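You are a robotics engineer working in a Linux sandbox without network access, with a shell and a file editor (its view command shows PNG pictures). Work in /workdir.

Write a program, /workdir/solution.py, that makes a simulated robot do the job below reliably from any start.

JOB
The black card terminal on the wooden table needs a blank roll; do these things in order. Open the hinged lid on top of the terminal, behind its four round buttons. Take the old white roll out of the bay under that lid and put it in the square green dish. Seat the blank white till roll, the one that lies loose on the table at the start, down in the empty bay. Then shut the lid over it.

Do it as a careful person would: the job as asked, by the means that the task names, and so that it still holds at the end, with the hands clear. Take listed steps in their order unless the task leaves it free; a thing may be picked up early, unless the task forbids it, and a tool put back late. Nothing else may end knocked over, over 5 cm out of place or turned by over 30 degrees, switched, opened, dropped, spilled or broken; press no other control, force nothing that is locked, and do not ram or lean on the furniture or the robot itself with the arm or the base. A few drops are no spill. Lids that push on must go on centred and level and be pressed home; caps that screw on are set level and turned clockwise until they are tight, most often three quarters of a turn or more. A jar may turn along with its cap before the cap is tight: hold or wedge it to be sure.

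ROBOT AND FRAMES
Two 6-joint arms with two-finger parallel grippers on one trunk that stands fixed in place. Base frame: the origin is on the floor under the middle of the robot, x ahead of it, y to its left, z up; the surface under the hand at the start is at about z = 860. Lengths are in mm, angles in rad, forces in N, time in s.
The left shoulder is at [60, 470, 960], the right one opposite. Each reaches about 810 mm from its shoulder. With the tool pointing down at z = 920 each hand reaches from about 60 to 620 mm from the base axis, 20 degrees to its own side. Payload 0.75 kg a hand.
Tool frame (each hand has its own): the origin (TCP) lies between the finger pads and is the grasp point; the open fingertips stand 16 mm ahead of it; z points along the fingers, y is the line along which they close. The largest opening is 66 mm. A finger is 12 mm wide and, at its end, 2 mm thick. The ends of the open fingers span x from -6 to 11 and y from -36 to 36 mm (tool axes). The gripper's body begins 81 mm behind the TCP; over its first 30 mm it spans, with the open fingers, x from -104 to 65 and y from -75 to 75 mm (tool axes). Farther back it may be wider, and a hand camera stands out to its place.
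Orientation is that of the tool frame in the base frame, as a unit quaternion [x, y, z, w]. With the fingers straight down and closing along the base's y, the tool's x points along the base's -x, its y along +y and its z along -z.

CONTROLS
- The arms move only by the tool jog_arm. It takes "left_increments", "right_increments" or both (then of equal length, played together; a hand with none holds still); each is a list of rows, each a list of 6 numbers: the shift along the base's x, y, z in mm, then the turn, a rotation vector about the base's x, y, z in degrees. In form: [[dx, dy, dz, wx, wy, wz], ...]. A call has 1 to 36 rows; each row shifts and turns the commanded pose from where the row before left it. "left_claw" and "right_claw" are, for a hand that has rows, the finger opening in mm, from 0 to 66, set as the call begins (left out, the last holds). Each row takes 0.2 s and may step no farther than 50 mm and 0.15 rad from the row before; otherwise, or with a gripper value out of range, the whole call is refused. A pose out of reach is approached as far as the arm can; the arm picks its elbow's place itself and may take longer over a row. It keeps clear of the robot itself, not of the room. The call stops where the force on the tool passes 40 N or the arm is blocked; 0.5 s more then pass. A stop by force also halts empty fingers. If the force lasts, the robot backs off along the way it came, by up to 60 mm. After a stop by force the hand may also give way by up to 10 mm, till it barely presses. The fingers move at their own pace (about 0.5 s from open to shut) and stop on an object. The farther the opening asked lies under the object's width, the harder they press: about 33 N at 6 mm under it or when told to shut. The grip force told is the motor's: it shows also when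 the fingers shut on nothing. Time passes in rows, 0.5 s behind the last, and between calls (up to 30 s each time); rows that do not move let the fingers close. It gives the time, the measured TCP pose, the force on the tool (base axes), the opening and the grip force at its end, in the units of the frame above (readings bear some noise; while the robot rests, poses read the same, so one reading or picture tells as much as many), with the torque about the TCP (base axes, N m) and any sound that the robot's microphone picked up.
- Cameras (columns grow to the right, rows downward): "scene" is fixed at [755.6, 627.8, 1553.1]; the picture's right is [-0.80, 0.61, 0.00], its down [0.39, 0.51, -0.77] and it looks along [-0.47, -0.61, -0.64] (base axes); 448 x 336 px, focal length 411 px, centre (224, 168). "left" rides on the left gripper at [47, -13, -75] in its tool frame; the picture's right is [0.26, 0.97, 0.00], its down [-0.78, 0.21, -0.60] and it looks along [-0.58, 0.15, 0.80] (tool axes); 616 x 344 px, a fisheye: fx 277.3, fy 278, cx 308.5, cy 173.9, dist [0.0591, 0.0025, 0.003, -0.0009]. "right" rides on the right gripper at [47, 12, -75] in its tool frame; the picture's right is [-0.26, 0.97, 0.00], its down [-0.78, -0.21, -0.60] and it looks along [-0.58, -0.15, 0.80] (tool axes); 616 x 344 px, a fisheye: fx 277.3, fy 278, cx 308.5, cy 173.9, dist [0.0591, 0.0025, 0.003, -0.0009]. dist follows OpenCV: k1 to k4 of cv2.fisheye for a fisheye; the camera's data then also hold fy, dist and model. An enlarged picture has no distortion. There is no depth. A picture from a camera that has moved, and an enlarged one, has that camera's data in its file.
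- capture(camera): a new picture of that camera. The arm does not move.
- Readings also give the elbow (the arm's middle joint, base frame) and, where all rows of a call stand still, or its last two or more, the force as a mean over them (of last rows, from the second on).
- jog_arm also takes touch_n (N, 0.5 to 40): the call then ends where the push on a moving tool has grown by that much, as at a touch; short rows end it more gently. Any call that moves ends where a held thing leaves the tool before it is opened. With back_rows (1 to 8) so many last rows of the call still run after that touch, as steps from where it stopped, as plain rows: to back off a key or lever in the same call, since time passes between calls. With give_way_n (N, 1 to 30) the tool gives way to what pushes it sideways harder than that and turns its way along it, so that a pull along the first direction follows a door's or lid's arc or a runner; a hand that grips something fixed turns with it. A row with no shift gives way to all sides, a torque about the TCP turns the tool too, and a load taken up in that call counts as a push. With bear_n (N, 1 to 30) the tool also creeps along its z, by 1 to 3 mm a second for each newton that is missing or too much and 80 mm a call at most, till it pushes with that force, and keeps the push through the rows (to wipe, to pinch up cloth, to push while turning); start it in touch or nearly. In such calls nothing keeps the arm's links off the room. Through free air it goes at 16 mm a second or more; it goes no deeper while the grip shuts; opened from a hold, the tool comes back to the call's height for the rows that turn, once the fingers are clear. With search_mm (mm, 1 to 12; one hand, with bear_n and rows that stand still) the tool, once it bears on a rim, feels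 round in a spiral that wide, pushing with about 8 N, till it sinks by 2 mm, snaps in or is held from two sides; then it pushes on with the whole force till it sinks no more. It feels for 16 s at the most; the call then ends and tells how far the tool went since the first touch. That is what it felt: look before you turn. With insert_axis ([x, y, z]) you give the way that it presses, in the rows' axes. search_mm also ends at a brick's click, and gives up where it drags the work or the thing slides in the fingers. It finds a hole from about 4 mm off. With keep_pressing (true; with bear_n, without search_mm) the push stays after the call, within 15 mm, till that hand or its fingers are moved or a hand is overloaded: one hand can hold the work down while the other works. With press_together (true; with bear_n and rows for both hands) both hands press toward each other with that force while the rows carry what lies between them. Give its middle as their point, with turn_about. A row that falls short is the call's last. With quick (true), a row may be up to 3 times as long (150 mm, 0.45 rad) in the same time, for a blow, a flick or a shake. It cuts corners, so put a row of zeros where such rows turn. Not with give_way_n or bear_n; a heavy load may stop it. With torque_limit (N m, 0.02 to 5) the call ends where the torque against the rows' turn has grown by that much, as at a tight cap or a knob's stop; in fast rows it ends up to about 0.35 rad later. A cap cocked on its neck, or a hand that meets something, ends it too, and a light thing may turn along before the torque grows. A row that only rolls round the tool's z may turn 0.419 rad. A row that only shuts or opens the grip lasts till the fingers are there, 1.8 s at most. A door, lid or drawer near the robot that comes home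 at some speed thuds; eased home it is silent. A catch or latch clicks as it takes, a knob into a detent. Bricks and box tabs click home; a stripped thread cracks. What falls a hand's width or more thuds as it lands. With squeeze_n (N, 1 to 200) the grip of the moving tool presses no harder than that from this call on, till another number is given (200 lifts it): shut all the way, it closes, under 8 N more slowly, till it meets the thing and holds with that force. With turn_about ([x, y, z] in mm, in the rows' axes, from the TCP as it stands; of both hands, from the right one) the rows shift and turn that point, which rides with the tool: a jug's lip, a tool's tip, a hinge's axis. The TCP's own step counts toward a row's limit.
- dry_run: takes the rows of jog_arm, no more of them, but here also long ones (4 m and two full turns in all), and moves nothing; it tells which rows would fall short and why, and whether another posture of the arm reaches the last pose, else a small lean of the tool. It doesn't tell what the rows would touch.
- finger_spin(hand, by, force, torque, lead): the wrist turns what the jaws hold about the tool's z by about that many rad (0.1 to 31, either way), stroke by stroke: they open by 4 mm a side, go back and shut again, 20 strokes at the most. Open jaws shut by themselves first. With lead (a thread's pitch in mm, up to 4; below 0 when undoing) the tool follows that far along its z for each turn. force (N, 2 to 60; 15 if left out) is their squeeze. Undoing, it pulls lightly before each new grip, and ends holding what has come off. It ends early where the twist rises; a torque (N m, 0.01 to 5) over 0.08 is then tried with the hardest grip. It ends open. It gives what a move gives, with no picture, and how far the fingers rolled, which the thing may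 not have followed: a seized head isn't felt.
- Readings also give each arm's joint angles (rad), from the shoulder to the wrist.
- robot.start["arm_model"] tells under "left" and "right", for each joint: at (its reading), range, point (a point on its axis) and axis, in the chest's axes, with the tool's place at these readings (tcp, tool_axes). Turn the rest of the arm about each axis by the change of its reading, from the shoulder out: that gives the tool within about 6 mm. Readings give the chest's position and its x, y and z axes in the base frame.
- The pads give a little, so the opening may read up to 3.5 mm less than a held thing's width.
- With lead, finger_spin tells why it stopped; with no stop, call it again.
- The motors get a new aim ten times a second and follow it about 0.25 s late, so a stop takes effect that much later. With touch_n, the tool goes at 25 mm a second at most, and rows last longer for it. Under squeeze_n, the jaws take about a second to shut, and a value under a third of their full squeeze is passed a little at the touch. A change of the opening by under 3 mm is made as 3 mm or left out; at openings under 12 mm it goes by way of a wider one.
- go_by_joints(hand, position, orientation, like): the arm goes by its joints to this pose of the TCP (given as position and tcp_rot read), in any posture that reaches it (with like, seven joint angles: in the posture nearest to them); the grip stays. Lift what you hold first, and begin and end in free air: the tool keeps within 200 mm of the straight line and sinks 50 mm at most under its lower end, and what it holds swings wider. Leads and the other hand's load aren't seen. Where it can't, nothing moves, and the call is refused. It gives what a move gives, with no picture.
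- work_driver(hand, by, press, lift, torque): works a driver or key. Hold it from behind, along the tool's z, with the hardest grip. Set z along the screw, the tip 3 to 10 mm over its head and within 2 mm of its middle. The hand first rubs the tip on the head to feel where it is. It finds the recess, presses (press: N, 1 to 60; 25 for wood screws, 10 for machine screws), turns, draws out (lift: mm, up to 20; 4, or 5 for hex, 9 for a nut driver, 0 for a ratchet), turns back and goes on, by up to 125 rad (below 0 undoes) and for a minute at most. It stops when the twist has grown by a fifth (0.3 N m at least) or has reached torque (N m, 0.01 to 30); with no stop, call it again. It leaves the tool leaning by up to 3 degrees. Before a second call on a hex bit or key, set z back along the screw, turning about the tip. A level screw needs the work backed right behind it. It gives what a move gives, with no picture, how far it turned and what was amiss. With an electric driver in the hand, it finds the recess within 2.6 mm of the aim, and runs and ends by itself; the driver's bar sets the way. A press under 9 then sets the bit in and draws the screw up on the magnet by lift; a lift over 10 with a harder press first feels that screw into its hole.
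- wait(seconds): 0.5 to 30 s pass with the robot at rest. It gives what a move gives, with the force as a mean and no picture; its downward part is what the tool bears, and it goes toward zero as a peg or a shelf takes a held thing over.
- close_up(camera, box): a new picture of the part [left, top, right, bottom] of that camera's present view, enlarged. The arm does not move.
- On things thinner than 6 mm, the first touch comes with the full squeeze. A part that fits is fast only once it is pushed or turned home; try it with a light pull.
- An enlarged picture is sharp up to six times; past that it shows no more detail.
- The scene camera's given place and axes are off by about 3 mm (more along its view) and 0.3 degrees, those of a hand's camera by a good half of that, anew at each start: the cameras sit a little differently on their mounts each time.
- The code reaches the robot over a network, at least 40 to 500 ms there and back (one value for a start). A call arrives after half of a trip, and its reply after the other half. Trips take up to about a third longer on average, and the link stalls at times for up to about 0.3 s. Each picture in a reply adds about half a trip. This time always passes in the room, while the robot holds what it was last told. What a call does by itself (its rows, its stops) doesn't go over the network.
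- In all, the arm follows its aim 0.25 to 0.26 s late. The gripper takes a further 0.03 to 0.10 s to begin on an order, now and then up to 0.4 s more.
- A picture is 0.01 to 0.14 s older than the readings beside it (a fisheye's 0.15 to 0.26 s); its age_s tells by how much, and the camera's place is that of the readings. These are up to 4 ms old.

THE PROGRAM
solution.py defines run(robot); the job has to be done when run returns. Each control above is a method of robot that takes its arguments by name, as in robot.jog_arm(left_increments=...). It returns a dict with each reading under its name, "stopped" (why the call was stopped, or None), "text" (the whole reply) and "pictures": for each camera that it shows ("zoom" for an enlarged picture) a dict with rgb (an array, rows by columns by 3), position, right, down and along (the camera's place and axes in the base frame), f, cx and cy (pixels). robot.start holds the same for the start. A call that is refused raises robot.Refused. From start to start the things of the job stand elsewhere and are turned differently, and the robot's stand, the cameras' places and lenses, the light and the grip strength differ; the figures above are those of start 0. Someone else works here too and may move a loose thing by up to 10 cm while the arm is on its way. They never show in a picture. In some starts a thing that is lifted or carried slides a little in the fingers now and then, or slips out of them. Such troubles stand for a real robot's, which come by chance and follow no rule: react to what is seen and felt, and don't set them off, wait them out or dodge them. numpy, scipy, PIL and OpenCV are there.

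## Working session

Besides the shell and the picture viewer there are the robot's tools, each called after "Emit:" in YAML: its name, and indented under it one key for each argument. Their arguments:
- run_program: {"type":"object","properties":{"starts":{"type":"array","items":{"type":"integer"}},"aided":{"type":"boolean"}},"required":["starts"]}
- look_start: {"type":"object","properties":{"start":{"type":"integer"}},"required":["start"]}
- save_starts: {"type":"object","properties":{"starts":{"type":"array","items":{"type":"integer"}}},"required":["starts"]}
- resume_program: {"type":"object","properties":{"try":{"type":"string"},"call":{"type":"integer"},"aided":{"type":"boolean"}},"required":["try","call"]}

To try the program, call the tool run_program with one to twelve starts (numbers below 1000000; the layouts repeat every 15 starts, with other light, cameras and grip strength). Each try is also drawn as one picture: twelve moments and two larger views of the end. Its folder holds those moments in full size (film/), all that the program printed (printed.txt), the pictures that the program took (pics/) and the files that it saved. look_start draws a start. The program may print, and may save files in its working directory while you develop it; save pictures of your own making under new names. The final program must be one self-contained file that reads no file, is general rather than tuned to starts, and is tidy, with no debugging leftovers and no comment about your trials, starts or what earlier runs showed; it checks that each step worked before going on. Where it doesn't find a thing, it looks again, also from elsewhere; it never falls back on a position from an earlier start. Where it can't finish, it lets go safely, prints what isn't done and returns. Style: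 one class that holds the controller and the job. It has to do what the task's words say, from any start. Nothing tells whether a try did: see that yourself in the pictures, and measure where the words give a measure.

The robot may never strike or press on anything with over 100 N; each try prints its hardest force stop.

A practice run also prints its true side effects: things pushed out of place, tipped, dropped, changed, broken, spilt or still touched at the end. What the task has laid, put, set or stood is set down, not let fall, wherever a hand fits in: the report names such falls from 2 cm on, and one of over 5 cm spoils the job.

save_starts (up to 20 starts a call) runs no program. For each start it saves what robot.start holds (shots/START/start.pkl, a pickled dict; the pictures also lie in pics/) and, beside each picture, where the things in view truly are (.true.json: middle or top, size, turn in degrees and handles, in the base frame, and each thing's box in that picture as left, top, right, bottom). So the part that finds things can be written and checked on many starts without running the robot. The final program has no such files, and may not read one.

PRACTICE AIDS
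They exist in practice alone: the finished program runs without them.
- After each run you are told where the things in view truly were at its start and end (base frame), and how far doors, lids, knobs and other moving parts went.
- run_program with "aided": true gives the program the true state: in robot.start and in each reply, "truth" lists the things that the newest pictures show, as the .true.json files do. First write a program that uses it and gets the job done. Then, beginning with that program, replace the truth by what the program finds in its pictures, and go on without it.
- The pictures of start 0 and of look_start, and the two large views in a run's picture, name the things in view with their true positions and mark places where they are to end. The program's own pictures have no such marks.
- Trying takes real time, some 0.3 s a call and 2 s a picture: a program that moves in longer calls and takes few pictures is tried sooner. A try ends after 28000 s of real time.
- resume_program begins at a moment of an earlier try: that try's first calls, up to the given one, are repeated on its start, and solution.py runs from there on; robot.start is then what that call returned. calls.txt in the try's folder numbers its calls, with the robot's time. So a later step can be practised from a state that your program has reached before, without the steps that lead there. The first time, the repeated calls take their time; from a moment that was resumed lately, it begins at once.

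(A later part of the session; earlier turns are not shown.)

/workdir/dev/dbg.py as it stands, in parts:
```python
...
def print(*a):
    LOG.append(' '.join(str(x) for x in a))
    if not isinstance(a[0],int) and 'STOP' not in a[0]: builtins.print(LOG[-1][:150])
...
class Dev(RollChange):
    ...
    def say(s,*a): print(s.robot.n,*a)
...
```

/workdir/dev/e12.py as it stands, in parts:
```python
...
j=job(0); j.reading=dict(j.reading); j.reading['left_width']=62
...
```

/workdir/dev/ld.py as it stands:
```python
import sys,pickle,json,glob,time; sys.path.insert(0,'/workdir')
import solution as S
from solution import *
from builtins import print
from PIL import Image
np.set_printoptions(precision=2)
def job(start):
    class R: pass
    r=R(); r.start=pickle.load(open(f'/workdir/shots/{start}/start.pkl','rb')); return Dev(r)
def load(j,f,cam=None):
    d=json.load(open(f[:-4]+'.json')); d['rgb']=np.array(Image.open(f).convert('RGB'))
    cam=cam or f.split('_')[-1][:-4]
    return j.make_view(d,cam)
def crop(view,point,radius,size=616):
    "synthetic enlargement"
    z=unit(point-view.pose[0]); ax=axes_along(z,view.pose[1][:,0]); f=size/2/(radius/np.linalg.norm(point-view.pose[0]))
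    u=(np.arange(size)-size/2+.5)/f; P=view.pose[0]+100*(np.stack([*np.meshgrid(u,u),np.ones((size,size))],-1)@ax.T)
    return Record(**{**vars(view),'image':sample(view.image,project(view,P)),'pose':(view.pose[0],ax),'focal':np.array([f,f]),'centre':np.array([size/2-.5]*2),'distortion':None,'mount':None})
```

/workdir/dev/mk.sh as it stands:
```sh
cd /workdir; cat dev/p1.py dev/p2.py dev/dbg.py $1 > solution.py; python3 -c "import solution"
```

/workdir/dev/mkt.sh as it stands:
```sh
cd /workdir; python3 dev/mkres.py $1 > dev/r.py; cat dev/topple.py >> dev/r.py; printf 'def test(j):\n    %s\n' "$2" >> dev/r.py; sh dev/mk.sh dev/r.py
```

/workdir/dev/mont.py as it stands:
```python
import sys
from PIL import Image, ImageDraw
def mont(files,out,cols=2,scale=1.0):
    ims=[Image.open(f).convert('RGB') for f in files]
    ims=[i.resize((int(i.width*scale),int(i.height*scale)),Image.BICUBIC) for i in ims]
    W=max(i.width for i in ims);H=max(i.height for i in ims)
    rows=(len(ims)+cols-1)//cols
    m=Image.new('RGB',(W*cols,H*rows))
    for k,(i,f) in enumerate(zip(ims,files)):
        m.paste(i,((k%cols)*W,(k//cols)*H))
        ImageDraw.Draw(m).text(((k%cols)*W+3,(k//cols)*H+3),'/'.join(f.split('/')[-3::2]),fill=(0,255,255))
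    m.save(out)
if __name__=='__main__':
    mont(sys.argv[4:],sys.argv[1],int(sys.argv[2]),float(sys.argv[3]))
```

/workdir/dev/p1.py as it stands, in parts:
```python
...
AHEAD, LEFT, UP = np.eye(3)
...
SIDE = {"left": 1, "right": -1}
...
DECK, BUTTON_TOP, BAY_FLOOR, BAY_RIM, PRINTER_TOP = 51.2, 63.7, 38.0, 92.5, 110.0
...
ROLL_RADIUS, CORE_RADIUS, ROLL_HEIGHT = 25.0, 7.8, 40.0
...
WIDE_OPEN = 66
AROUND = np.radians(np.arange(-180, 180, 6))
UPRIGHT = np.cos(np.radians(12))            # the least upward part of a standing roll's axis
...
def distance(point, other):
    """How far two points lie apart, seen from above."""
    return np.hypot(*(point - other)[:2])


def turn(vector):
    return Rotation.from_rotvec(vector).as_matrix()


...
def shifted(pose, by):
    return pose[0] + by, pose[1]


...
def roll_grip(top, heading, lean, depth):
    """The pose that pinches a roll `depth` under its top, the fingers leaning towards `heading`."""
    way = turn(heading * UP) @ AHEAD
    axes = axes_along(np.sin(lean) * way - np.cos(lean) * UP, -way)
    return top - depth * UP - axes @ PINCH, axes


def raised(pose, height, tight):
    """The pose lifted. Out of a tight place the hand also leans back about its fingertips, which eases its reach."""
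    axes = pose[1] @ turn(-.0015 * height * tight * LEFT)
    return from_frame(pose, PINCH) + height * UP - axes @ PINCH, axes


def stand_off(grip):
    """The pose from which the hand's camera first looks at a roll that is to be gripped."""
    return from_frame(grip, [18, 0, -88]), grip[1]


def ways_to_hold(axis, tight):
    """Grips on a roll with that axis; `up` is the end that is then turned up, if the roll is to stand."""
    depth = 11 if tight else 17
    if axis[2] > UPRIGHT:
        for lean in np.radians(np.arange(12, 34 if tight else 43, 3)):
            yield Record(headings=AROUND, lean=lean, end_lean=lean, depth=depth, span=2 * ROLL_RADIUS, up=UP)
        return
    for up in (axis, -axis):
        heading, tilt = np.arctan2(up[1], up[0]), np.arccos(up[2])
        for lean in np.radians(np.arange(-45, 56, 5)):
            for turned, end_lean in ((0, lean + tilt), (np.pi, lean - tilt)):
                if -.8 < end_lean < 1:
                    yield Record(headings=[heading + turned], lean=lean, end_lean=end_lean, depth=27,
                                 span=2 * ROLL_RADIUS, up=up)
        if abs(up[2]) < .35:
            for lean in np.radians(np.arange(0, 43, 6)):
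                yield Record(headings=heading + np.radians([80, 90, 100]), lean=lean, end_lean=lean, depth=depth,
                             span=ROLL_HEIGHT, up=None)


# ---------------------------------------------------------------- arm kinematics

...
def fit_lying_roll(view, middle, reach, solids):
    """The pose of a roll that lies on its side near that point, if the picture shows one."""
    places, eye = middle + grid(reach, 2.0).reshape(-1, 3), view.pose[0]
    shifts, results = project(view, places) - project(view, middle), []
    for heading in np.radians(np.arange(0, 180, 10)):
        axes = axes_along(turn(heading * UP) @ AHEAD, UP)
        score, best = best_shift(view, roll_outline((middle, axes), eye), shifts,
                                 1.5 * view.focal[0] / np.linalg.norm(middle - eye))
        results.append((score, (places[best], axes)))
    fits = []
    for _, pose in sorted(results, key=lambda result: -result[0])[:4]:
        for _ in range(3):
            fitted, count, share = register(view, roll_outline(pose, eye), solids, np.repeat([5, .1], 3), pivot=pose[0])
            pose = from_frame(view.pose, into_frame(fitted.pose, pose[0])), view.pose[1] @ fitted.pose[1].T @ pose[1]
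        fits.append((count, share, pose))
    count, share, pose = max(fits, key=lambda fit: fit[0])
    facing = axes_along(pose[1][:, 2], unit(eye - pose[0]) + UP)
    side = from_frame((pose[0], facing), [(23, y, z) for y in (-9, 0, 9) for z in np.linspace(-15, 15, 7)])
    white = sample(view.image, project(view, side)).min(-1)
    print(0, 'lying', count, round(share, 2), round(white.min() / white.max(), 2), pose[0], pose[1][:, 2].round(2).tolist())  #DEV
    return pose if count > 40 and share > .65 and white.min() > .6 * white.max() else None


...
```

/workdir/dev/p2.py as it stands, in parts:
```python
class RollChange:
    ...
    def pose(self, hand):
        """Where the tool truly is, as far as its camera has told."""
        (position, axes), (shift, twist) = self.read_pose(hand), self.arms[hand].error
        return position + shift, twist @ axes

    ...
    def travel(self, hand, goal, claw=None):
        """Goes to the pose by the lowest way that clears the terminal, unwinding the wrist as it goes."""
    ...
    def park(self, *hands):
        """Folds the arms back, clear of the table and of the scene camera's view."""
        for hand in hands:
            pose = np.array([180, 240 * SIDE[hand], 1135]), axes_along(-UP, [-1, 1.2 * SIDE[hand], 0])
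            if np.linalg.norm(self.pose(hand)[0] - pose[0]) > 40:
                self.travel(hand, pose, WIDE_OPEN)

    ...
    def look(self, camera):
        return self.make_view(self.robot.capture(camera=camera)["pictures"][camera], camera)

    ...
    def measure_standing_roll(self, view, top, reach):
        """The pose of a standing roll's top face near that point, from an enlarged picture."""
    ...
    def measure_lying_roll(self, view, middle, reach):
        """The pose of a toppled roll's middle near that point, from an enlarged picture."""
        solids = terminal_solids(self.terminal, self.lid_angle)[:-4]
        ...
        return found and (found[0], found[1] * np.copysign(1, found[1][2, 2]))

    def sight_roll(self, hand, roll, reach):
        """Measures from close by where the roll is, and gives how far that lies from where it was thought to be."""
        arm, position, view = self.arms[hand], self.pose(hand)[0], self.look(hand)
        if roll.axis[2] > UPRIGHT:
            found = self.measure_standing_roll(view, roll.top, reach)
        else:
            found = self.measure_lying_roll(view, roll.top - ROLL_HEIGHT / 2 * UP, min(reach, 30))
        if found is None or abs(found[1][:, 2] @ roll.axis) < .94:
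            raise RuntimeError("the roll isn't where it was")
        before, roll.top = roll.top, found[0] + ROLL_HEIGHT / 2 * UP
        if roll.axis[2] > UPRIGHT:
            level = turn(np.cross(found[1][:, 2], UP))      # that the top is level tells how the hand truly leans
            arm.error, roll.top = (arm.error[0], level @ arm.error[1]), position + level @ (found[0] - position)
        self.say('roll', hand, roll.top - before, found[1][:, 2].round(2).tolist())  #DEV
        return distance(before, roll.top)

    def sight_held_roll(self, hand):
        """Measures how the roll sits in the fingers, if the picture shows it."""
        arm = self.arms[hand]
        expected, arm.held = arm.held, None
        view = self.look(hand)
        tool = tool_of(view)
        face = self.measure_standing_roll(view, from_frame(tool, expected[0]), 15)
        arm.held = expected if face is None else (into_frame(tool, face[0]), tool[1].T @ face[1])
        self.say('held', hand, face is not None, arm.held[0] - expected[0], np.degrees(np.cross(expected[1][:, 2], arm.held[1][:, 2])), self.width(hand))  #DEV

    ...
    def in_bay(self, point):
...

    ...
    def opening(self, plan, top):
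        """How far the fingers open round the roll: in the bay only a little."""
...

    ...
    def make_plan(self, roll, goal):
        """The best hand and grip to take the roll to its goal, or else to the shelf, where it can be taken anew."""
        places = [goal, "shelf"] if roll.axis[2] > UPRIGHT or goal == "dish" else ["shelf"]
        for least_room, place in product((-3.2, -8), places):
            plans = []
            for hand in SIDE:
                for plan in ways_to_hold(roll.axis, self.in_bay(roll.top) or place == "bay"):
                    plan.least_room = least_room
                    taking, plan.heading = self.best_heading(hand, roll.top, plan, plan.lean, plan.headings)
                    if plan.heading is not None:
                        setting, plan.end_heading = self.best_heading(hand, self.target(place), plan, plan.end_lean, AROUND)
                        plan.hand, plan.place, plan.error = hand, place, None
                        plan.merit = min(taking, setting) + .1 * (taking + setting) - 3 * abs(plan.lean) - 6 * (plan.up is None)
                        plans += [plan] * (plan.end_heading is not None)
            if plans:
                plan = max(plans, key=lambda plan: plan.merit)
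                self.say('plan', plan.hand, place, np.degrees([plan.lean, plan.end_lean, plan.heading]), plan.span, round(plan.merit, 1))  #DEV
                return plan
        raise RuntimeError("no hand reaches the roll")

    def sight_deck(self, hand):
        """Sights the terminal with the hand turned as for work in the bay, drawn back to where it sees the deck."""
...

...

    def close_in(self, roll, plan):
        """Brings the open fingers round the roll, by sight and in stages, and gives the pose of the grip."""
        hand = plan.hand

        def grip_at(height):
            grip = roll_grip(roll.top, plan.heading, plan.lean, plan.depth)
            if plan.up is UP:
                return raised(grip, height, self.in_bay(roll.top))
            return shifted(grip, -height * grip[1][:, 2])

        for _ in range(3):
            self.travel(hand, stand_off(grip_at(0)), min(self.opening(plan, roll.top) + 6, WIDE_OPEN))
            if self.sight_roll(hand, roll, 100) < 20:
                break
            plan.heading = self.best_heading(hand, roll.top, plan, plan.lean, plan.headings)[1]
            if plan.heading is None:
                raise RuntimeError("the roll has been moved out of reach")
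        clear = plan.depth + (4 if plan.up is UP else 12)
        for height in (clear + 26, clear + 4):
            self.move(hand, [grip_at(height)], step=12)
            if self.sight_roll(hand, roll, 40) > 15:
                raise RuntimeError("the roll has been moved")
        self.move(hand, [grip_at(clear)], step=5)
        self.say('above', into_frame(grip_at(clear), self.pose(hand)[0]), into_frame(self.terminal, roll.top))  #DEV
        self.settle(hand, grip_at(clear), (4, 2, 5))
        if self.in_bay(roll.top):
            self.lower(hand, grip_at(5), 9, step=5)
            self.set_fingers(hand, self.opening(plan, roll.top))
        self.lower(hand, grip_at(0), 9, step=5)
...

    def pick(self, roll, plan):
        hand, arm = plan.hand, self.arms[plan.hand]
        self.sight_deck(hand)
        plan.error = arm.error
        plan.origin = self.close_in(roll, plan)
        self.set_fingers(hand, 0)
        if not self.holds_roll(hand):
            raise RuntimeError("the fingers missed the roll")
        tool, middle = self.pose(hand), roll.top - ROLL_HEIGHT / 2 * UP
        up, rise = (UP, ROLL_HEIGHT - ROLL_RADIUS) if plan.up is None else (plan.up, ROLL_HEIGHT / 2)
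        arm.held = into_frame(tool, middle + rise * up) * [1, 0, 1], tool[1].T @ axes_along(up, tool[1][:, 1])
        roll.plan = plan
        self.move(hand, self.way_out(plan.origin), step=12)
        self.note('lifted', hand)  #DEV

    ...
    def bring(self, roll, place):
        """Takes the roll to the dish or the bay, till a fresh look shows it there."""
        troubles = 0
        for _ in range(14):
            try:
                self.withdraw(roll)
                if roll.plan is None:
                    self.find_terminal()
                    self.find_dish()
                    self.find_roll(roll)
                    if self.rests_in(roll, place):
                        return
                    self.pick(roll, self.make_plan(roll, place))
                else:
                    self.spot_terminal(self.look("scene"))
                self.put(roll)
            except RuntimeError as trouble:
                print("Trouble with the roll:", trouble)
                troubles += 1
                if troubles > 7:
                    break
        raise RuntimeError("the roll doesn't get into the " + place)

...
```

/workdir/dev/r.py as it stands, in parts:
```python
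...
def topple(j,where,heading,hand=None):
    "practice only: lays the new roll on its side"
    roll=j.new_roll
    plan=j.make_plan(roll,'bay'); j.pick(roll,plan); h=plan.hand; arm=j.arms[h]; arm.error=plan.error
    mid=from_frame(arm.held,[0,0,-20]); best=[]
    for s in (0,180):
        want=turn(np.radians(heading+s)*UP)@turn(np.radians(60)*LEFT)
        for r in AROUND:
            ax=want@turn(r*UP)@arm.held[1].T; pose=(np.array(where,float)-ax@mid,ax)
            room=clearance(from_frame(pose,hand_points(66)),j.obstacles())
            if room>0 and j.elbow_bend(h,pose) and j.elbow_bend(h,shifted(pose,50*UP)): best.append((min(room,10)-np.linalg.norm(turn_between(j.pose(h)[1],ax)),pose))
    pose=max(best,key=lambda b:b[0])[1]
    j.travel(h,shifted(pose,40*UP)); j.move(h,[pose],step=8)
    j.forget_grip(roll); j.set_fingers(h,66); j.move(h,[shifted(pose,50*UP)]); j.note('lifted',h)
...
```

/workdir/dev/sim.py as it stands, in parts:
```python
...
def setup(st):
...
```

Emit:
resume_program:
  try: "013_start0"
  call: 99
  aided: true

```text
start 0: the program ran to its end; ended at 336 s after 140 calls; force stops 0; side effects: none; picture: runs/022_start0/film.png
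truly, at the start (base frame, mm): card terminal lid middle [494.0, 76.0, 962.0], turned to -0.0 degrees (shut 0.0, open 100.0); foam dish middle [478.0, 286.0, 877.0], turned 92.0 degrees; till roll middle [342.0, -251.0, 880.0], turned 180.0 degrees; card terminal cancel button middle [345.0, 100.0, 921.0], slid to -0.0 (shut 0.0, open 6.0); card terminal enter button middle [345.0, 50.0, 921.0], slid to -0.0 (shut 0.0, open 6.0); card terminal hundred button middle [405.0, 100.0, 921.0], slid to -0.0 (shut 0.0, open 6.0); card terminal fifty button middle [405.0, 50.0, 921.0], slid to -0.0 (shut 0.0, open 6.0); card terminal middle [425.0, 20.0, 915.0], turned -90.0 degrees; card terminal cord middle [546.0, -160.0, 898.0]; card terminal plug middle [530.0, -220.0, 881.0], turned 90.0 degrees
truly, at the end (base frame, mm): card terminal lid middle [558.0, 77.0, 1019.0], turned to 100.0 degrees (shut 0.0, open 100.0); till roll middle [479.0, 284.0, 884.0], turned -19.0 degrees; foam dish middle [480.0, 285.0, 877.0], turned 92.0 degrees; till roll middle [484.0, 75.0, 923.0], turned -89.0 degrees; card terminal roll bay top [497.0, 76.0, 898.0], turned -90.0 degrees; card terminal hundred button middle [405.0, 101.0, 921.0], slid to -0.0 (shut 0.0, open 6.0); card terminal fifty button middle [405.0, 51.0, 921.0], slid to -0.0 (shut 0.0, open 6.0); card terminal cancel button middle [345.0, 101.0, 921.0], slid to -0.0 (shut 0.0, open 6.0); card terminal middle [425.0, 21.0, 915.0], turned -90.0 degrees; card terminal enter button middle [345.0, 51.0, 921.0], slid to -0.0 (shut 0.0, open 6.0); chrysanthemum head middle [668.0, 135.0, 879.0], turned -16.0 degrees; chrysanthemum head middle [668.0, 205.0, 879.0], turned -156.0 degrees; cane basket middle [730.0,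 170.0, 889.0], turned 90.0 degrees; chrysanthemum head middle [729.0, 170.0, 879.0], turned 84.0 degrees; chrysanthemum head middle [730.0, 97.0, 879.0], turned -162.0 degrees; card terminal cord middle [546.0, -160.0, 898.0]
truly, parts that move: card terminal lid turns from 0 (shut) to 100 (open) degrees: -0 at the start, -0 to 100 on the way, 100 at the end; card terminal cancel button slides from 0 (shut) to 6 (open) mm: -0 at the start, -0 to -0 on the way, -0 at the end; card terminal enter button slides from 0 (shut) to 6 (open) mm: -0 at the start, -0 to -0 on the way, -0 at the end; card terminal hundred button slides from 0 (shut) to 6 (open) mm: -0 at the start, -0 to -0 on the way, -0 at the end; card terminal fifty button slides from 0 (shut) to 6 (open) mm: -0 at the start, -0 to -0 on the way, -0 at the end; garland table hook drawer slides from 0 (shut) to 330 (open) mm: 0 at the start, 0 to 0 on the way, 0 at the end; garland table tissue drawer slides from 0 (shut) to 330 (open) mm: 0 at the start, 0 to 0 on the way, 0 at the end
Trouble with the roll: the roll isn't where it was
Trouble with the roll: the roll isn't where it was
Trouble with the roll: the roll isn't where it was
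Trouble with the roll: the roll isn't where it was
Trouble with the roll: the roll isn't where it was
Trouble with the roll: the roll isn't where it was
Trouble with the roll: the roll isn't where it was
Trouble with the roll: the roll isn't where it was
y: test(j)
         ~~~~^^^
  File "solution.py", line 1233, in test
    prepare(j); drop(j,[-36,0,145]); j.bring(j.new_roll,'bay')
```

```bash
cd /workdir; tail -n +13 runs/022_start0/log.txt | cut -c1-210 | grep -v -E "terminal \[|dish \[" | head -70
```

```text
23 lifted [-130.1  -90.2  139.6] F [-1.1, 0.4, -9.3] w 47.4 (100.0, [425.0, 21.0], -90.0, [([479.0, 284.0, 884.0], 0), ([367.0, -16.0, 973.0], 0)])
26 lifted [-37.5  -0.3 150.3] F [2.5, -4.2, 6.7] w 65.9 (100.0, [425.0, 21.0], -90.0, [([479.0, 284.0, 884.0], 0), ([484.0, 75.0, 923.0], 90)])
32 spot scene 40.0 [453.  98. 938.] None
33 spot scene 40.0 [515.  98. 938.] None
0 lying 47 0.75 0.83 [472.4  76.2 925.3] [-0.94, 0.19, 0.29]
34 spot scene 25.0 [471.  60. 923.] (array([ 1.5, 16.2,  2.3]), [-0.94, 0.19, 0.29])
34 plan left shelf [ 30.   30.  258.3] 40.0 -13.3
36 sight left dp [-2.   5.8  0.4] dR [0.9 1.6 0.2] [170.0, 0.97]
0 lying 37 1.0 0.67 [481.5  80.1 919.7] [1.0, 0.04, -0.0]
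Trouble with the roll: the roll isn't where it was
45 spot scene 40.0 [454.4 104.2 938. ] (array([ 2.3, 44. , 75.9]), [0.0, 0.0, 1.0])
46 spot scene 40.0 [514.4  98.2 938. ] None
0 lying 47 0.75 0.83 [472.6  76.4 925.6] [-0.94, 0.19, 0.29]
47 spot scene 25.0 [470.4  60.2 923. ] (array([ 2.1, 16.2,  2.6]), [-0.94, 0.19, 0.29])
47 plan left shelf [ 30.   30.  258.3] 40.0 -13.1
49 sight left dp [-1.9  5.8  0.2] dR [0.9 1.7 0.3] [170.0, 0.97]
0 lying 42 0.95 0.71 [481.8  78.2 918.7] [1.0, 0.07, 0.02]
Trouble with the roll: the roll isn't where it was
58 spot scene 40.0 [452.6  96.4 938. ] (array([ 3.2, 50. , 74.1]), [0.0, 0.0, 1.0])
59 spot scene 40.0 [514.6  98.4 938. ] None
0 lying 47 0.75 0.82 [472.5  76.4 925.5] [-0.94, 0.19, 0.29]
60 spot scene 25.0 [470.6  60.4 923. ] (array([ 1.9, 16. ,  2.5]), [-0.94, 0.19, 0.29])
60 plan left shelf [ 30.   30.  258.3] 40.0 -13.0
62 sight left dp [-2.1  5.7  0.5] dR [0.9 1.6 0.3] [170.0, 0.97]
0 lying 37 1.0 0.67 [481.6  79.5 919.9] [1.0, 0.04, -0.0]
Trouble with the roll: the roll isn't where it was
71 spot scene 40.0 [452.5  96.4 938. ] (array([ 4.8, 52.8, 76.9]), [0.0, 0.0, 1.0])
72 spot scene 40.0 [514.5  96.4 938. ] None
0 lying 47 0.75 0.83 [472.6  76.6 925.7] [-0.94, 0.19, 0.29]
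73 spot scene 25.0 [470.5  60.4 923. ] (array([ 2.1, 16.2,  2.7]), [-0.94, 0.19, 0.29])
73 plan left shelf [ 30.   30.  258.3] 40.0 -12.9
75 sight left dp [-2.1  5.9  0.4] dR [0.9 1.6 0.3] [169.0, 0.97]
0 lying 40 0.62 0.74 [481.9  72.8 918. ] [1.0, 0.09, 0.05]
Trouble with the roll: the roll isn't where it was
84 spot scene 40.0 [452.6  96.6 938. ] None
85 spot scene 40.0 [514.6  96.6 938. ] None
0 lying 38 0.86 0.82 [472.7  76.3 925.5] [-0.94, 0.19, 0.3]
86 spot scene 25.0 [470.6  60.6 923. ] None
0 lying 39 0.54 0.36 [400.1  51.6 949. ] [-0.83, 0.48, 0.28]
87 spot scene 25.0 [402.6  62.6 936.2] None
0 lying 56 0.64 0.1 [434.9 133.1 972.9] [-0.09, 0.97, -0.24]
88 spot scene 25.0 [406.6 118.6 936.2] None
0 lying 46 0.52 0.39 [ 466.5  133.3 1048.9] [-0.04, 0.91, 0.42]
89 spot scene 25.0 [390.6 -11.4 936.2] None
0 lying 22 0.5 0.41 [291.5  89.5 889. ] [0.03, 1.0, 0.03]
90 spot scene 25.0 [292.6  82.6 885. ] None
93 spot left 40.0 [472.6 116.6 938. ] None
0 lying 54 0.93 0.87 [483.1  77.7 922.2] [-1.0, -0.03, -0.01]
94 spot left 25.0 [498.6  68.6 923. ] (array([-15.6,   9.1,  -0.8]), [1.0, 0.03, 0.01])
95 plan left shelf [ 50.  -40.6   1.8] 50.0 -7.9
97 sight left dp [-2.1  5.7  0.2] dR [0.9 1.6 0.3] [167.0, 0.98]
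0 lying 0 0.0 0.15 [481.1  65.7 923. ] [0.94, 0.34, 0.0]
Trouble with the roll: the roll isn't where it was
108 spot scene 40.0 [453.1  97.7 938. ] None
0 lying 47 0.75 0.82 [473.   77.3 926.5] [-0.94, 0.19, 0.29]
109 spot scene 25.0 [471.1  59.7 923. ] (array([ 2. , 17.6,  3.5]), [-0.94, 0.19, 0.29])
109 plan left shelf [ 30.   30.  258.3] 40.0 -12.6
111 sight left dp [-2.1  5.9  0.3] dR [0.9 1.6 0.3] [170.0, 0.98]
0 lying 37 1.0 0.68 [481.5  79.9 919.8] [1.0, 0.04, -0.0]
Trouble with the roll: the roll isn't where it was
120 spot scene 40.0 [453.   97.3 938. ] None
121 spot scene 40.0 [515.   95.3 938. ] None
0 lying 47 0.75 0.83 [472.8  76.9 926. ] [-0.94, 0.19, 0.29]
122 spot scene 25.0 [471.   61.3 923. ] (array([ 1.8, 15.5,  3. ]), [-0.94, 0.19, 0.29])
122 plan left shelf [ 30.   30.  258.3] 40.0 -12.7
124 sight left dp [-2.2  5.8  0.5] dR [0.9 1.6 0.3] [169.0, 0.98]
0 lying 38 1.0 0.66 [481.   79.8 919.9] [-1.0, -0.04, 0.01]
Trouble with the roll: the roll isn't where it was
133 spot scene 40.0 [452.8  96.9 938. ] None
0 lying 47 0.75 0.83 [472.7  76.6 925.8] [-0.94, 0.19, 0.29]
```

```bash
cd /workdir; ls runs/022_start0/pics | grep png | sed -n 12,45p | tr '\n' ' '
```

```text
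141_zoom.png 143_left.png 144_zoom.png 150_scene.png 153_scene.png 155_scene.png 156_zoom.png 157_scene.png 158_scene.png 159_zoom.png 160_zoom.png 161_zoom.png 163_left.png 166_left.png 167_zoom.png 169_scene.png 170_zoom.png 171_scene.png 172_scene.png 173_zoom.png 174_zoom.png 175_zoom.png 177_left.png 179_left.png 180_zoom.png 183_scene.png 184_zoom.png 185_scene.png 186_scene.png 187_zoom.png 188_zoom.png 189_zoom.png 191_left.png 193_left.png 
```

```bash
cd /workdir/runs/022_start0/pics; python3 ../../../dev/mont.py ../../../m.png 3 .75 161_zoom.png 163_left.png 166_left.png 167_zoom.png 179_left.png 180_zoom.png
```

```text
(no output)
```

View /workdir/m.png

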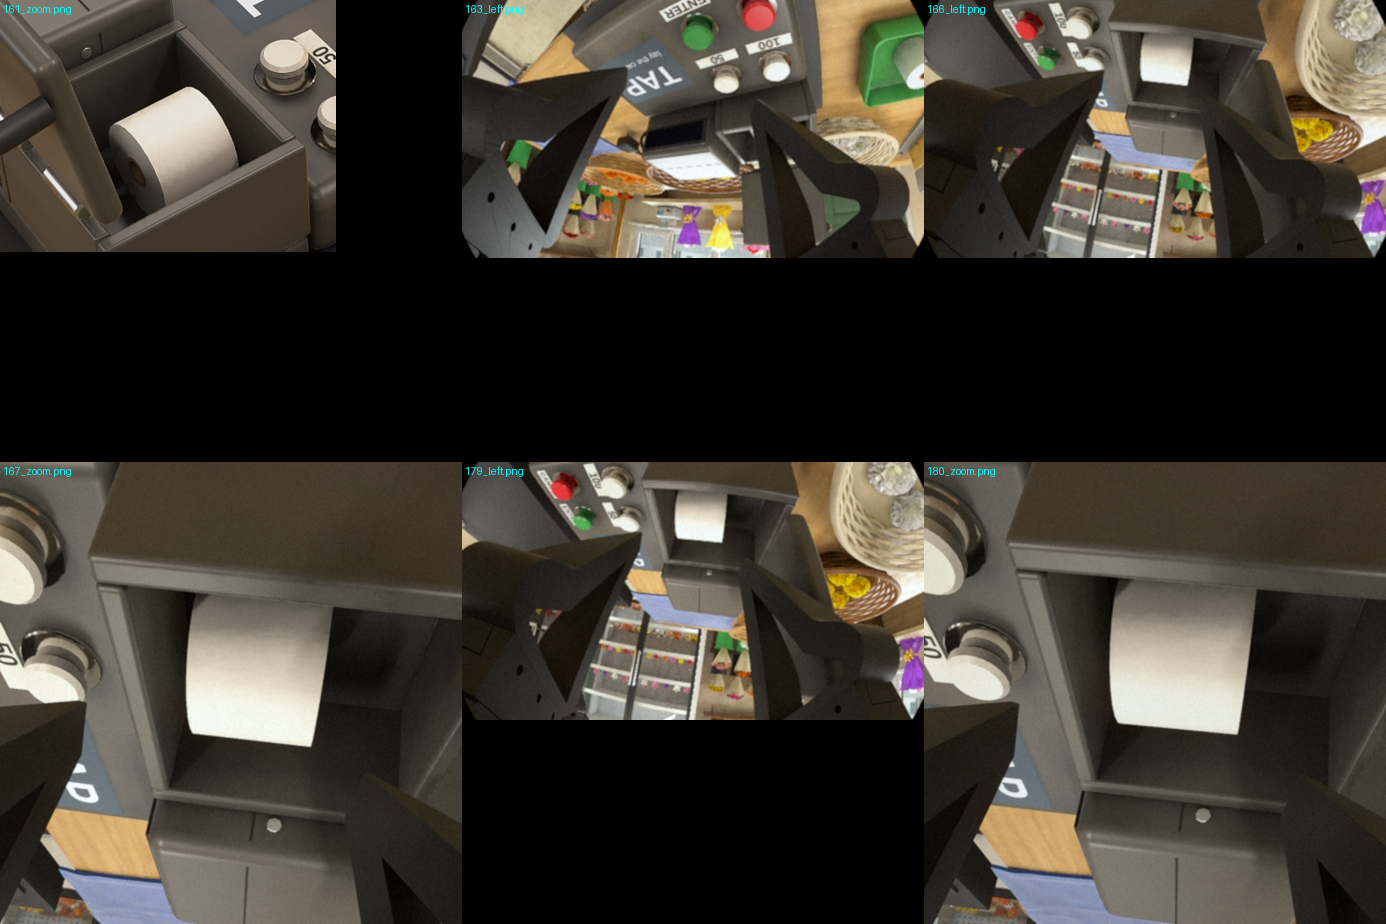

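```bash
cd /workdir; python3 - <<'E'
p=open('/workdir/dev/p2.py').read()
a=p.index("    def sight_roll(self"); b=p.index("    def sight_held_roll")
p=p[:a]+'''    def sight_roll(self, hand, roll, reach):
        """Measures from close by how the roll lies, and gives by how much that differs from what was thought."""
        arm, position, view = self.arms[hand], self.pose(hand)[0], self.look(hand)
        top, axis = roll.top, roll.axis
        if axis[2] > UPRIGHT and (found := self.measure_standing_roll(view, top, reach)):
            level = turn(np.cross(found[1][:, 2], UP))      # that the top is level tells how the hand truly leans
            arm.error = arm.error[0], level @ arm.error[1]
            roll.top, roll.axis = position + level @ (found[0] - position), UP
        elif found := self.measure_lying_roll(view, top - ROLL_HEIGHT / 2 * UP, min(reach, 30)):
            roll.top, roll.axis = found[0] + ROLL_HEIGHT / 2 * UP, found[1][:, 2]
        else:
            raise RuntimeError("the roll isn't where it was")
        self.say('roll', hand, roll.top - top, found[1][:, 2].round(2).tolist())  #DEV
        return distance(top, roll.top) + (0 if roll.axis is UP else 150 * np.linalg.norm(np.cross(axis, roll.axis)))

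'''+p[b:]
a=p.index("    def close_in(self"); b=p.index("        clear = plan.depth")
p=p[:a]+'''    def come_near(self, roll, goal):
        """Takes a hand to where it sees the roll from close by, and gives the plan that suits what it sees there."""
        errors = {}
        for _ in range(4):
            plan = self.make_plan(roll, goal)
            if plan.hand not in errors:
                self.park(*(hand for hand in SIDE if hand != plan.hand))
                self.sight_deck(plan.hand)
            plan.error = errors.setdefault(plan.hand, self.arms[plan.hand].error)
            self.travel(plan.hand, stand_off(roll_grip(roll.top, plan.heading, plan.lean, plan.depth)),
                        min(self.opening(plan, roll.top) + 6, WIDE_OPEN))
            if self.sight_roll(plan.hand, roll, 100) < 20:
                return plan
        raise RuntimeError("the roll doesn't lie still")

    def close_in(self, roll, plan):
        """Brings the open fingers round the roll, by sight and in stages, and gives the pose of the grip."""
        hand = plan.hand

        def grip_at(height):
            grip = roll_grip(roll.top, plan.heading, plan.lean, plan.depth)
            if plan.up is UP:
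                return raised(grip, height, self.in_bay(roll.top))
            return shifted(grip, -height * grip[1][:, 2])

'''+p[b:]
p=p.replace('''    def pick(self, roll, plan):
        hand, arm = plan.hand, self.arms[plan.hand]
        self.sight_deck(hand)
        plan.error = arm.error
''','''    def pick(self, roll, goal):
        plan = self.come_near(roll, goal)
        hand, arm = plan.hand, self.arms[plan.hand]
''')
p=p.replace("self.pick(roll, self.make_plan(roll, place))","self.pick(roll, place)")
p=p.replace("plan.hand, plan.place, plan.error = hand, place, None","plan.hand, plan.place = hand, place")
p=p.replace("""                if self.sight_roll(hand, roll, 40) > 15:""","XX")
open('/workdir/dev/p2.py','w').write(p)
p=open('/workdir/dev/p1.py').read()
p=p.replace("lean=lean, end_lean=lean, depth=depth,\n                             span=ROLL_HEIGHT","lean=lean, end_lean=lean, depth=depth - 5,\n                             span=ROLL_HEIGHT")
p=p.replace("count > 40 and share > .65 and white","count > 30 and share > .65 and white")
open('/workdir/dev/p1.py','w').write(p)
p=open('/workdir/dev/topple.py').read()
p=p.replace("plan=j.make_plan(roll,'bay'); j.pick(roll,plan);","j.pick(roll,'bay'); plan=roll.plan;")
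open('/workdir/dev/topple.py','w').write(p)
E
grep -n XX dev/p2.py; sh dev/mkt.sh 0 "prepare(j); j.new_roll.top=j.target('bay'); j.bring(j.new_roll,'bay')"; sed -i 's/^    prepare(j); j.new_roll.top/    j.lid_angle=np.radians(95); j.find_terminal(); j.find_dish(); j.old_roll.top=j.target("dish"); j.new_roll.top/' dev/r.py; sh dev/mk.sh dev/r.py; head -40 runs/022_start0/calls.txt | tail -22 | tr '\n' ';'; wc -l runs/022_start0/calls.txt
```

```text
19 44.3 s jog_arm;20 49.6 s jog_arm;21 51.4 s jog_arm;22 53.5 s jog_arm;23 61.3 s jog_arm;24 65.1 s jog_arm;25 65.2 s capture;26 65.3 s close_up;27 65.5 s capture;28 65.6 s close_up;29 65.7 s capture;30 66.0 s capture;31 66.1 s close_up;32 71.4 s jog_arm;33 71.5 s capture;34 75.7 s jog_arm;35 75.8 s capture;36 75.8 s close_up;37 78.3 s jog_arm;38 78.3 s capture;39 78.4 s close_up;40 80.0 s jog_arm;239 runs/022_start0/calls.txt
```

Emit:
resume_program:
  try: "022_start0"
  call: 125
  aided: true

```text
start 0: the program ran to its end; ended at 439 s after 138 calls; force stops 0; side effects: none; picture: runs/023_start0/film.png
truly, at the start (base frame, mm): card terminal lid middle [494.0, 76.0, 962.0], turned to -0.0 degrees (shut 0.0, open 100.0); foam dish middle [478.0, 286.0, 877.0], turned 92.0 degrees; till roll middle [342.0, -251.0, 880.0], turned 180.0 degrees; card terminal cancel button middle [345.0, 100.0, 921.0], slid to -0.0 (shut 0.0, open 6.0); card terminal enter button middle [345.0, 50.0, 921.0], slid to -0.0 (shut 0.0, open 6.0); card terminal hundred button middle [405.0, 100.0, 921.0], slid to -0.0 (shut 0.0, open 6.0); card terminal fifty button middle [405.0, 50.0, 921.0], slid to -0.0 (shut 0.0, open 6.0); card terminal middle [425.0, 20.0, 915.0], turned -90.0 degrees; card terminal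 cord middle [546.0, -160.0, 898.0]; card terminal plug middle [530.0, -220.0, 881.0], turned 90.0 degrees
truly, at the end (base frame, mm): card terminal lid middle [558.0, 77.0, 1019.0], turned to 100.0 degrees (shut 0.0, open 100.0); till roll middle [479.0, 284.0, 884.0], turned -19.0 degrees; foam dish middle [480.0, 285.0, 877.0], turned 92.0 degrees; till roll middle [484.0, 75.0, 923.0], turned -89.0 degrees; card terminal roll bay top [497.0, 76.0, 898.0], turned -90.0 degrees; card terminal fifty button middle [405.0, 51.0, 921.0], slid to -0.0 (shut 0.0, open 6.0); card terminal hundred button middle [405.0, 101.0, 921.0], slid to -0.0 (shut 0.0, open 6.0); card terminal enter button middle [345.0, 51.0, 921.0], slid to -0.0 (shut 0.0, open 6.0); card terminal cancel button middle [345.0, 101.0, 921.0], slid to -0.0 (shut 0.0, open 6.0); card terminal middle [425.0, 21.0, 915.0], turned -90.0 degrees; card terminal cord middle [546.0, -160.0, 898.0]; chrysanthemum head middle [668.0, 135.0, 879.0], turned -16.0 degrees; garland table hook drawer middle [494.0, -101.0, 734.0], slid to 0.0 (shut 0.0, open 330.0); chrysanthemum head middle [668.0, 205.0, 879.0], turned -156.0 degrees; card terminal plug middle [530.0, -220.0, 881.0], turned 90.0 degrees; marigold head middle [668.0, -104.0, 879.0], turned -113.0 degrees
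truly, parts that move: card terminal lid turns from 0 (shut) to 100 (open) degrees: -0 at the start, -0 to 100 on the way, 100 at the end; card terminal cancel button slides from 0 (shut) to 6 (open) mm: -0 at the start, -0 to -0 on the way, -0 at the end; card terminal enter button slides from 0 (shut) to 6 (open) mm: -0 at the start, -0 to -0 on the way, -0 at the end; card terminal hundred button slides from 0 (shut) to 6 (open) mm: -0 at the start, -0 to -0 on the way, -0 at the end; card terminal fifty button slides from 0 (shut) to 6 (open) mm: -0 at the start, -0 to -0 on the way, -0 at the end; garland table hook drawer slides from 0 (shut) to 330 (open) mm: 0 at the start, 0 to 0 on the way, 0 at the end; garland table tissue drawer slides from 0 (shut) to 330 (open) mm: 0 at the start, 0 to 0 on the way, 0 at the end
Trouble with the roll: the roll isn't where it was
Trouble with the roll: the roll isn't where it was
Trouble with the roll: the roll isn't where it was
Trouble with the roll: the roll isn't where it was
Trouble with the roll: the roll isn't where it was
Trouble with the roll: the roll isn't where it was
Trouble with the roll: the roll isn't where it was
Trouble with the roll: the roll isn't where it was
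get('bay'); j.bring(j.new_roll,'bay')
```

```bash
cd /workdir; cat runs/023_start0/log.txt | cut -c1-210 | grep -v -E "terminal \[|dish \[" | head -70
```

```text
9 spot scene 40.0 [453.7  98.4 938. ] (array([ 2.6, 49.1, 75.3]), [0.0, 0.0, 1.0])
0 lying 47 0.75 0.85 [472.5  76.3 925.4] [-0.94, 0.19, 0.29]
10 spot scene 25.0 [469.7  60.4 923. ] (array([ 2.8, 15.9,  2.4]), [-0.94, 0.19, 0.29])
10 plan left shelf [ 36.   36.  258.3] 40.0 -13.1
12 sight left dp [-2.2  6.1  0.8] dR [0.9 1.7 0.1] [183.0, 0.97]
0 lying 41 1.0 0.74 [481.3  78.7 918.5] [1.0, 0.07, 0.02]
15 roll left [ 8.8  2.4 -4.5] [1.0, 0.07, 0.02]
15 plan left shelf [ 50.  -41.1   3.8] 50.0 -8.0
0 lying 0 0.0 0.21 [495.3  64.7 918.5] [0.87, 0.5, 0.0]
Trouble with the roll: the roll isn't where it was
26 spot scene 40.0 [453.3  98.7 938. ] None
0 lying 38 0.84 0.85 [472.9  76.4 925.6] [-0.94, 0.19, 0.29]
27 spot scene 25.0 [469.3  60.7 923. ] (array([ 3.5, 15.7,  2.6]), [-0.94, 0.19, 0.29])
27 plan left shelf [ 30.   30.  258.3] 40.0 -13.2
29 sight left dp [-2.   5.9  0.7] dR [0.9 1.7 0.3] [176.0, 0.98]
0 lying 44 0.67 0.69 [481.9  78.  919.4] [1.0, 0.07, 0.03]
32 roll left [ 9.   1.7 -3.6] [1.0, 0.07, 0.03]
32 plan left shelf [ 50.  -41.5   4.1] 50.0 -8.9
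0 lying 0 0.0 0.22 [487.9  64.  919.4] [0.87, 0.5, 0.0]
Trouble with the roll: the roll isn't where it was
43 spot scene 40.0 [453.9  98.  938. ] (array([ 2.6, 49.8, 75.5]), [0.0, 0.0, 1.0])
0 lying 47 0.75 0.85 [472.4  76.1 925.3] [-0.94, 0.19, 0.29]
44 spot scene 25.0 [469.9  60.  923. ] (array([ 2.5, 16.1,  2.3]), [-0.94, 0.19, 0.29])
44 plan left shelf [ 36.   36.  258.3] 40.0 -13.1
46 sight left dp [-1.8  5.9  0.5] dR [0.9 1.7 0.3] [171.0, 0.97]
0 lying 37 1.0 0.72 [481.5  79.6 918.7] [1.0, 0.06, 0.01]
49 roll left [ 9.1  3.4 -4.3] [1.0, 0.06, 0.01]
49 plan left shelf [ 45.  -45.5   3.2] 50.0 -7.5
0 lying 0 0.0 0.23 [484.6  74.2 919.9] [-0.62, 0.79, 0.02]
Trouble with the roll: the roll isn't where it was
60 spot scene 40.0 [453.5  97.6 938. ] None
0 lying 47 0.75 0.85 [472.4  76.  925.1] [-0.94, 0.19, 0.29]
61 spot scene 25.0 [469.5  59.6 923. ] (array([ 2.9, 16.5,  2.1]), [-0.94, 0.19, 0.29])
61 plan left shelf [ 36.   36.  258.3] 40.0 -13.0
63 sight left dp [-2.   5.8  0.7] dR [0.9 1.7 0.2] [173.0, 0.97]
0 lying 37 1.0 0.73 [481.5  78.8 918.7] [1.0, 0.06, 0.01]
66 roll left [ 9.1  2.8 -4.3] [1.0, 0.06, 0.01]
66 plan left shelf [ 45.  -45.7   3.5] 50.0 -7.3
0 lying 0 0.0 0.17 [489.8  74.5 920. ] [-0.2, 0.98, -0.01]
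Trouble with the roll: the roll isn't where it was
77 spot scene 40.0 [453.5  98.8 938. ] None
0 lying 38 0.84 0.85 [472.9  76.5 925.7] [-0.94, 0.19, 0.29]
78 spot scene 25.0 [469.5  60.8 923. ] (array([ 3.4, 15.7,  2.7]), [-0.94, 0.19, 0.29])
78 plan left shelf [ 30.   30.  258.3] 40.0 -13.2
80 sight left dp [-1.9  5.8  0.8] dR [0.9 1.8 0.3] [173.0, 0.97]
0 lying 40 1.0 0.67 [481.2  79.7 920.3] [1.0, 0.04, -0.01]
83 roll left [ 8.3  3.2 -2.7] [-1.0, -0.04, 0.01]
83 plan left shelf [ 45.  -44.6   2.2] 50.0 -8.3
0 lying 0 0.0 0.22 [485.2  67.7 920.3] [-0.0, 1.0, 0.0]
Trouble with the roll: the roll isn't where it was
94 spot scene 40.0 [453.2  97.7 938. ] (array([ 2.3, 48.4, 73.7]), [0.0, -0.0, 1.0])
0 lying 47 0.75 0.85 [472.5  76.3 925.5] [-0.94, 0.19, 0.29]
95 spot scene 25.0 [469.2  59.7 923. ] (array([ 3.4, 16.7,  2.5]), [-0.94, 0.19, 0.29])
95 plan left shelf [ 36.   36.  258.3] 40.0 -13.2
97 sight left dp [-1.8  5.8  0.7] dR [0.9 1.7 0.2] [174.0, 0.98]
0 lying 36 1.0 0.74 [481.7  79.7 918.7] [1.0, 0.06, 0.01]
100 roll left [ 9.2  3.4 -4.3] [1.0, 0.06, 0.01]
100 plan left shelf [ 45.  -45.4   3.2] 50.0 -7.6
0 lying 0 0.0 0.38 [489.7  65.7 918.7] [0.87, 0.5, 0.0]
Trouble with the roll: the roll isn't where it was
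111 spot scene 40.0 [453.7  99.7 938. ] None
0 lying 47 0.75 0.85 [472.4  76.1 925.3] [-0.94, 0.19, 0.29]
112 spot scene 25.0 [469.7  59.7 923. ] (array([ 2.7, 16.5,  2.3]), [-0.94, 0.19, 0.29])
112 plan left shelf [ 36.   36.  258.3] 40.0 -13.1
114 sight left dp [-2.   5.9  0.3] dR [0.9 1.7 0.3] [175.0, 0.98]
0 lying 37 1.0 0.74 [481.5  79.6 918.4] [1.0, 0.05, 0.0]
117 roll left [ 9.   3.4 -4.6] [1.0, 0.05, 0.0]
117 plan left shelf [ 45.  -45.2   2.9] 50.0 -7.7
0 lying 0 0.0 0.21 [487.5  69.6 918.4] [-0.17, 0.98, 0.0]
Trouble with the roll: the roll isn't where it was
```

```bash
cd /workdir; python3 - <<'E'
p=open('/workdir/dev/p1.py').read()
a=p.index("def ways_to_hold"); b=p.index("# ---------------------------------------------------------------- arm kin")
p=p[:a]+'''def ways_to_hold(axis, tight):
    """Grips on a roll with that axis; `up` is the end that is then turned up, or None if the roll is left lying."""
    def grip(headings, lean, depth, up, turned=0.0, span=2 * ROLL_RADIUS):
        return Record(headings=headings, lean=lean, end_lean=lean + turned, depth=depth, up=up, span=span)

    leans = np.radians(np.arange(12, 34 if tight else 43, 3))
    if axis[2] > UPRIGHT:
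        return [grip(AROUND, lean, 11 if tight else 17, UP) for lean in leans]
    grips, lying = [], axis[2] < .35
    for up in (axis, -axis):
        heading, tilt = np.arctan2(up[1], up[0]), np.arccos(up[2])
        if lying:
            grips += [grip(heading + np.radians([-8, 0, 8]), lean, 17, None) for lean in leans]
            grips += [grip(heading + np.radians([80, 90, 100]), lean, 7, None, span=ROLL_HEIGHT) for lean in leans]
        if not (lying and tight):
            grips += [grip([heading + about], lean, 24, up, turned) for lean in np.radians(np.arange(-45, 56, 5))
                      for about, turned in ((0, tilt), (np.pi, -tilt)) if -.8 < lean + turned < 1]
    return grips


'''+p[b:]
open('/workdir/dev/p1.py','w').write(p)
E
sh dev/mk.sh; cat > dev/e15.py <<'E'
from sim import *
st=int(sys.argv[1]); j=setup(st); T=j.terminal[0]
for off in ((0,0),(-14,0),(14,0),(0,14),(0,-14)):
  row=[]
  for hd in (0,30,60,90,120,150,None):
    r=j.old_roll; r.top=T+[*off,BAY_FLOOR+(45 if hd is not None else 40)]; r.axis=UP if hd is None else turn(np.radians(hd)*UP)@AHEAD
    try:
        pl=j.make_plan(r,'dish'); row.append('%s%s %2d %4d %d %5.1f'%(pl.hand[0],pl.place[0],np.degrees(pl.lean)+.1,(np.degrees(pl.heading)+180)%360-180,pl.span,pl.merit))
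    except RuntimeError as e: row.append('-'*19)
  print(off,' | '.join(row))
E
cd dev; python3 e15.py 0 > /tmp/o & python3 e15.py 10; wait; echo; cat /tmp/o
```

```text
(0, 0) ld 33   -8 50 -11.2 | ld 27  -50 40  -3.0 | ld 27  -40 40  -2.7 | ld 33  -10 40  -2.9 | ld 27  -52 50 -10.6 | ld 27  -38 50 -10.3 | ld 27  -42 50  -3.4
(-14, 0) ld 30   -8 50  -9.6 | ld 24  -50 40 -10.2 | ld 27  -20 40  -5.6 | ld 30  -10 40  -3.9 | rs 33   39 40 -11.1 | ld 27  -22 50 -11.3 | ld 27  -18 50  -3.7
(14, 0) ------------------- | ld 33  -50 40 -13.7 | ld 30  -30 40  -4.1 | ------------------- | ld 33  -60 50 -13.5 | ld 33  -38 50 -11.7 | ld 30  -36 50  -4.8
(0, 14) ld 33  -80 40 -13.1 | ld 30  -60 40  -6.6 | ld 24  -40 40  -9.1 | ld 33  -10 40 -11.1 | ld 27  -60 50 -13.8 | ------------------- | ld 30  -60 50  -7.3
(0, -14) ------------------- | ld 30  -50 40  -3.9 | ld 30  -40 40  -2.5 | ------------------- | ld 30  -52 50 -11.9 | ld 30  -38 50  -8.9 | ld 30  -36 50  -2.8

(0, 0) ld 27   -8 50  -7.7 | ld 27  -50 40  -1.5 | ld 24  -40 40  -1.0 | ld 27    0 40  -0.7 | ld 24   19 40  -6.2 | ld 24  -38 50  -7.8 | ld 24  -42 50  -0.8
(-14, 0) ld 24   -8 50  -7.4 | ld 15  -50 40  -6.8 | ld 21  -20 40  -1.7 | ld 24  -10 40  -0.3 | ld 21   19 40  -5.3 | ld 24  -22 50  -8.8 | ld 24   -6 50  -0.9
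(14, 0) ld 30   -8 50  -8.1 | ld 33  -50 40 -12.8 | ld 30  -30 40  -2.6 | ld 27    0 40  -0.9 | ld 27   19 40  -8.0 | ld 27  -30 50 -10.1 | ld 30   -6 50  -1.4
(0, 14) ld 33  -80 40 -11.7 | ld 21  -50 40  -5.7 | ld 21  -40 40  -6.9 | ld 30   10 40  -6.4 | ld 33   29 40  -6.0 | ld 15  -38 50 -13.2 | ld 33   30 50  -5.7
(0, -14) ld 30  -80 40 -12.1 | ld 30  -50 40  -2.6 | ld 30  -40 40  -1.2 | ld 27  -10 40  -6.1 | ld 27  -52 50  -9.4 | ld 27  -38 50  -7.5 | ld 24  -42 50  -0.8
```

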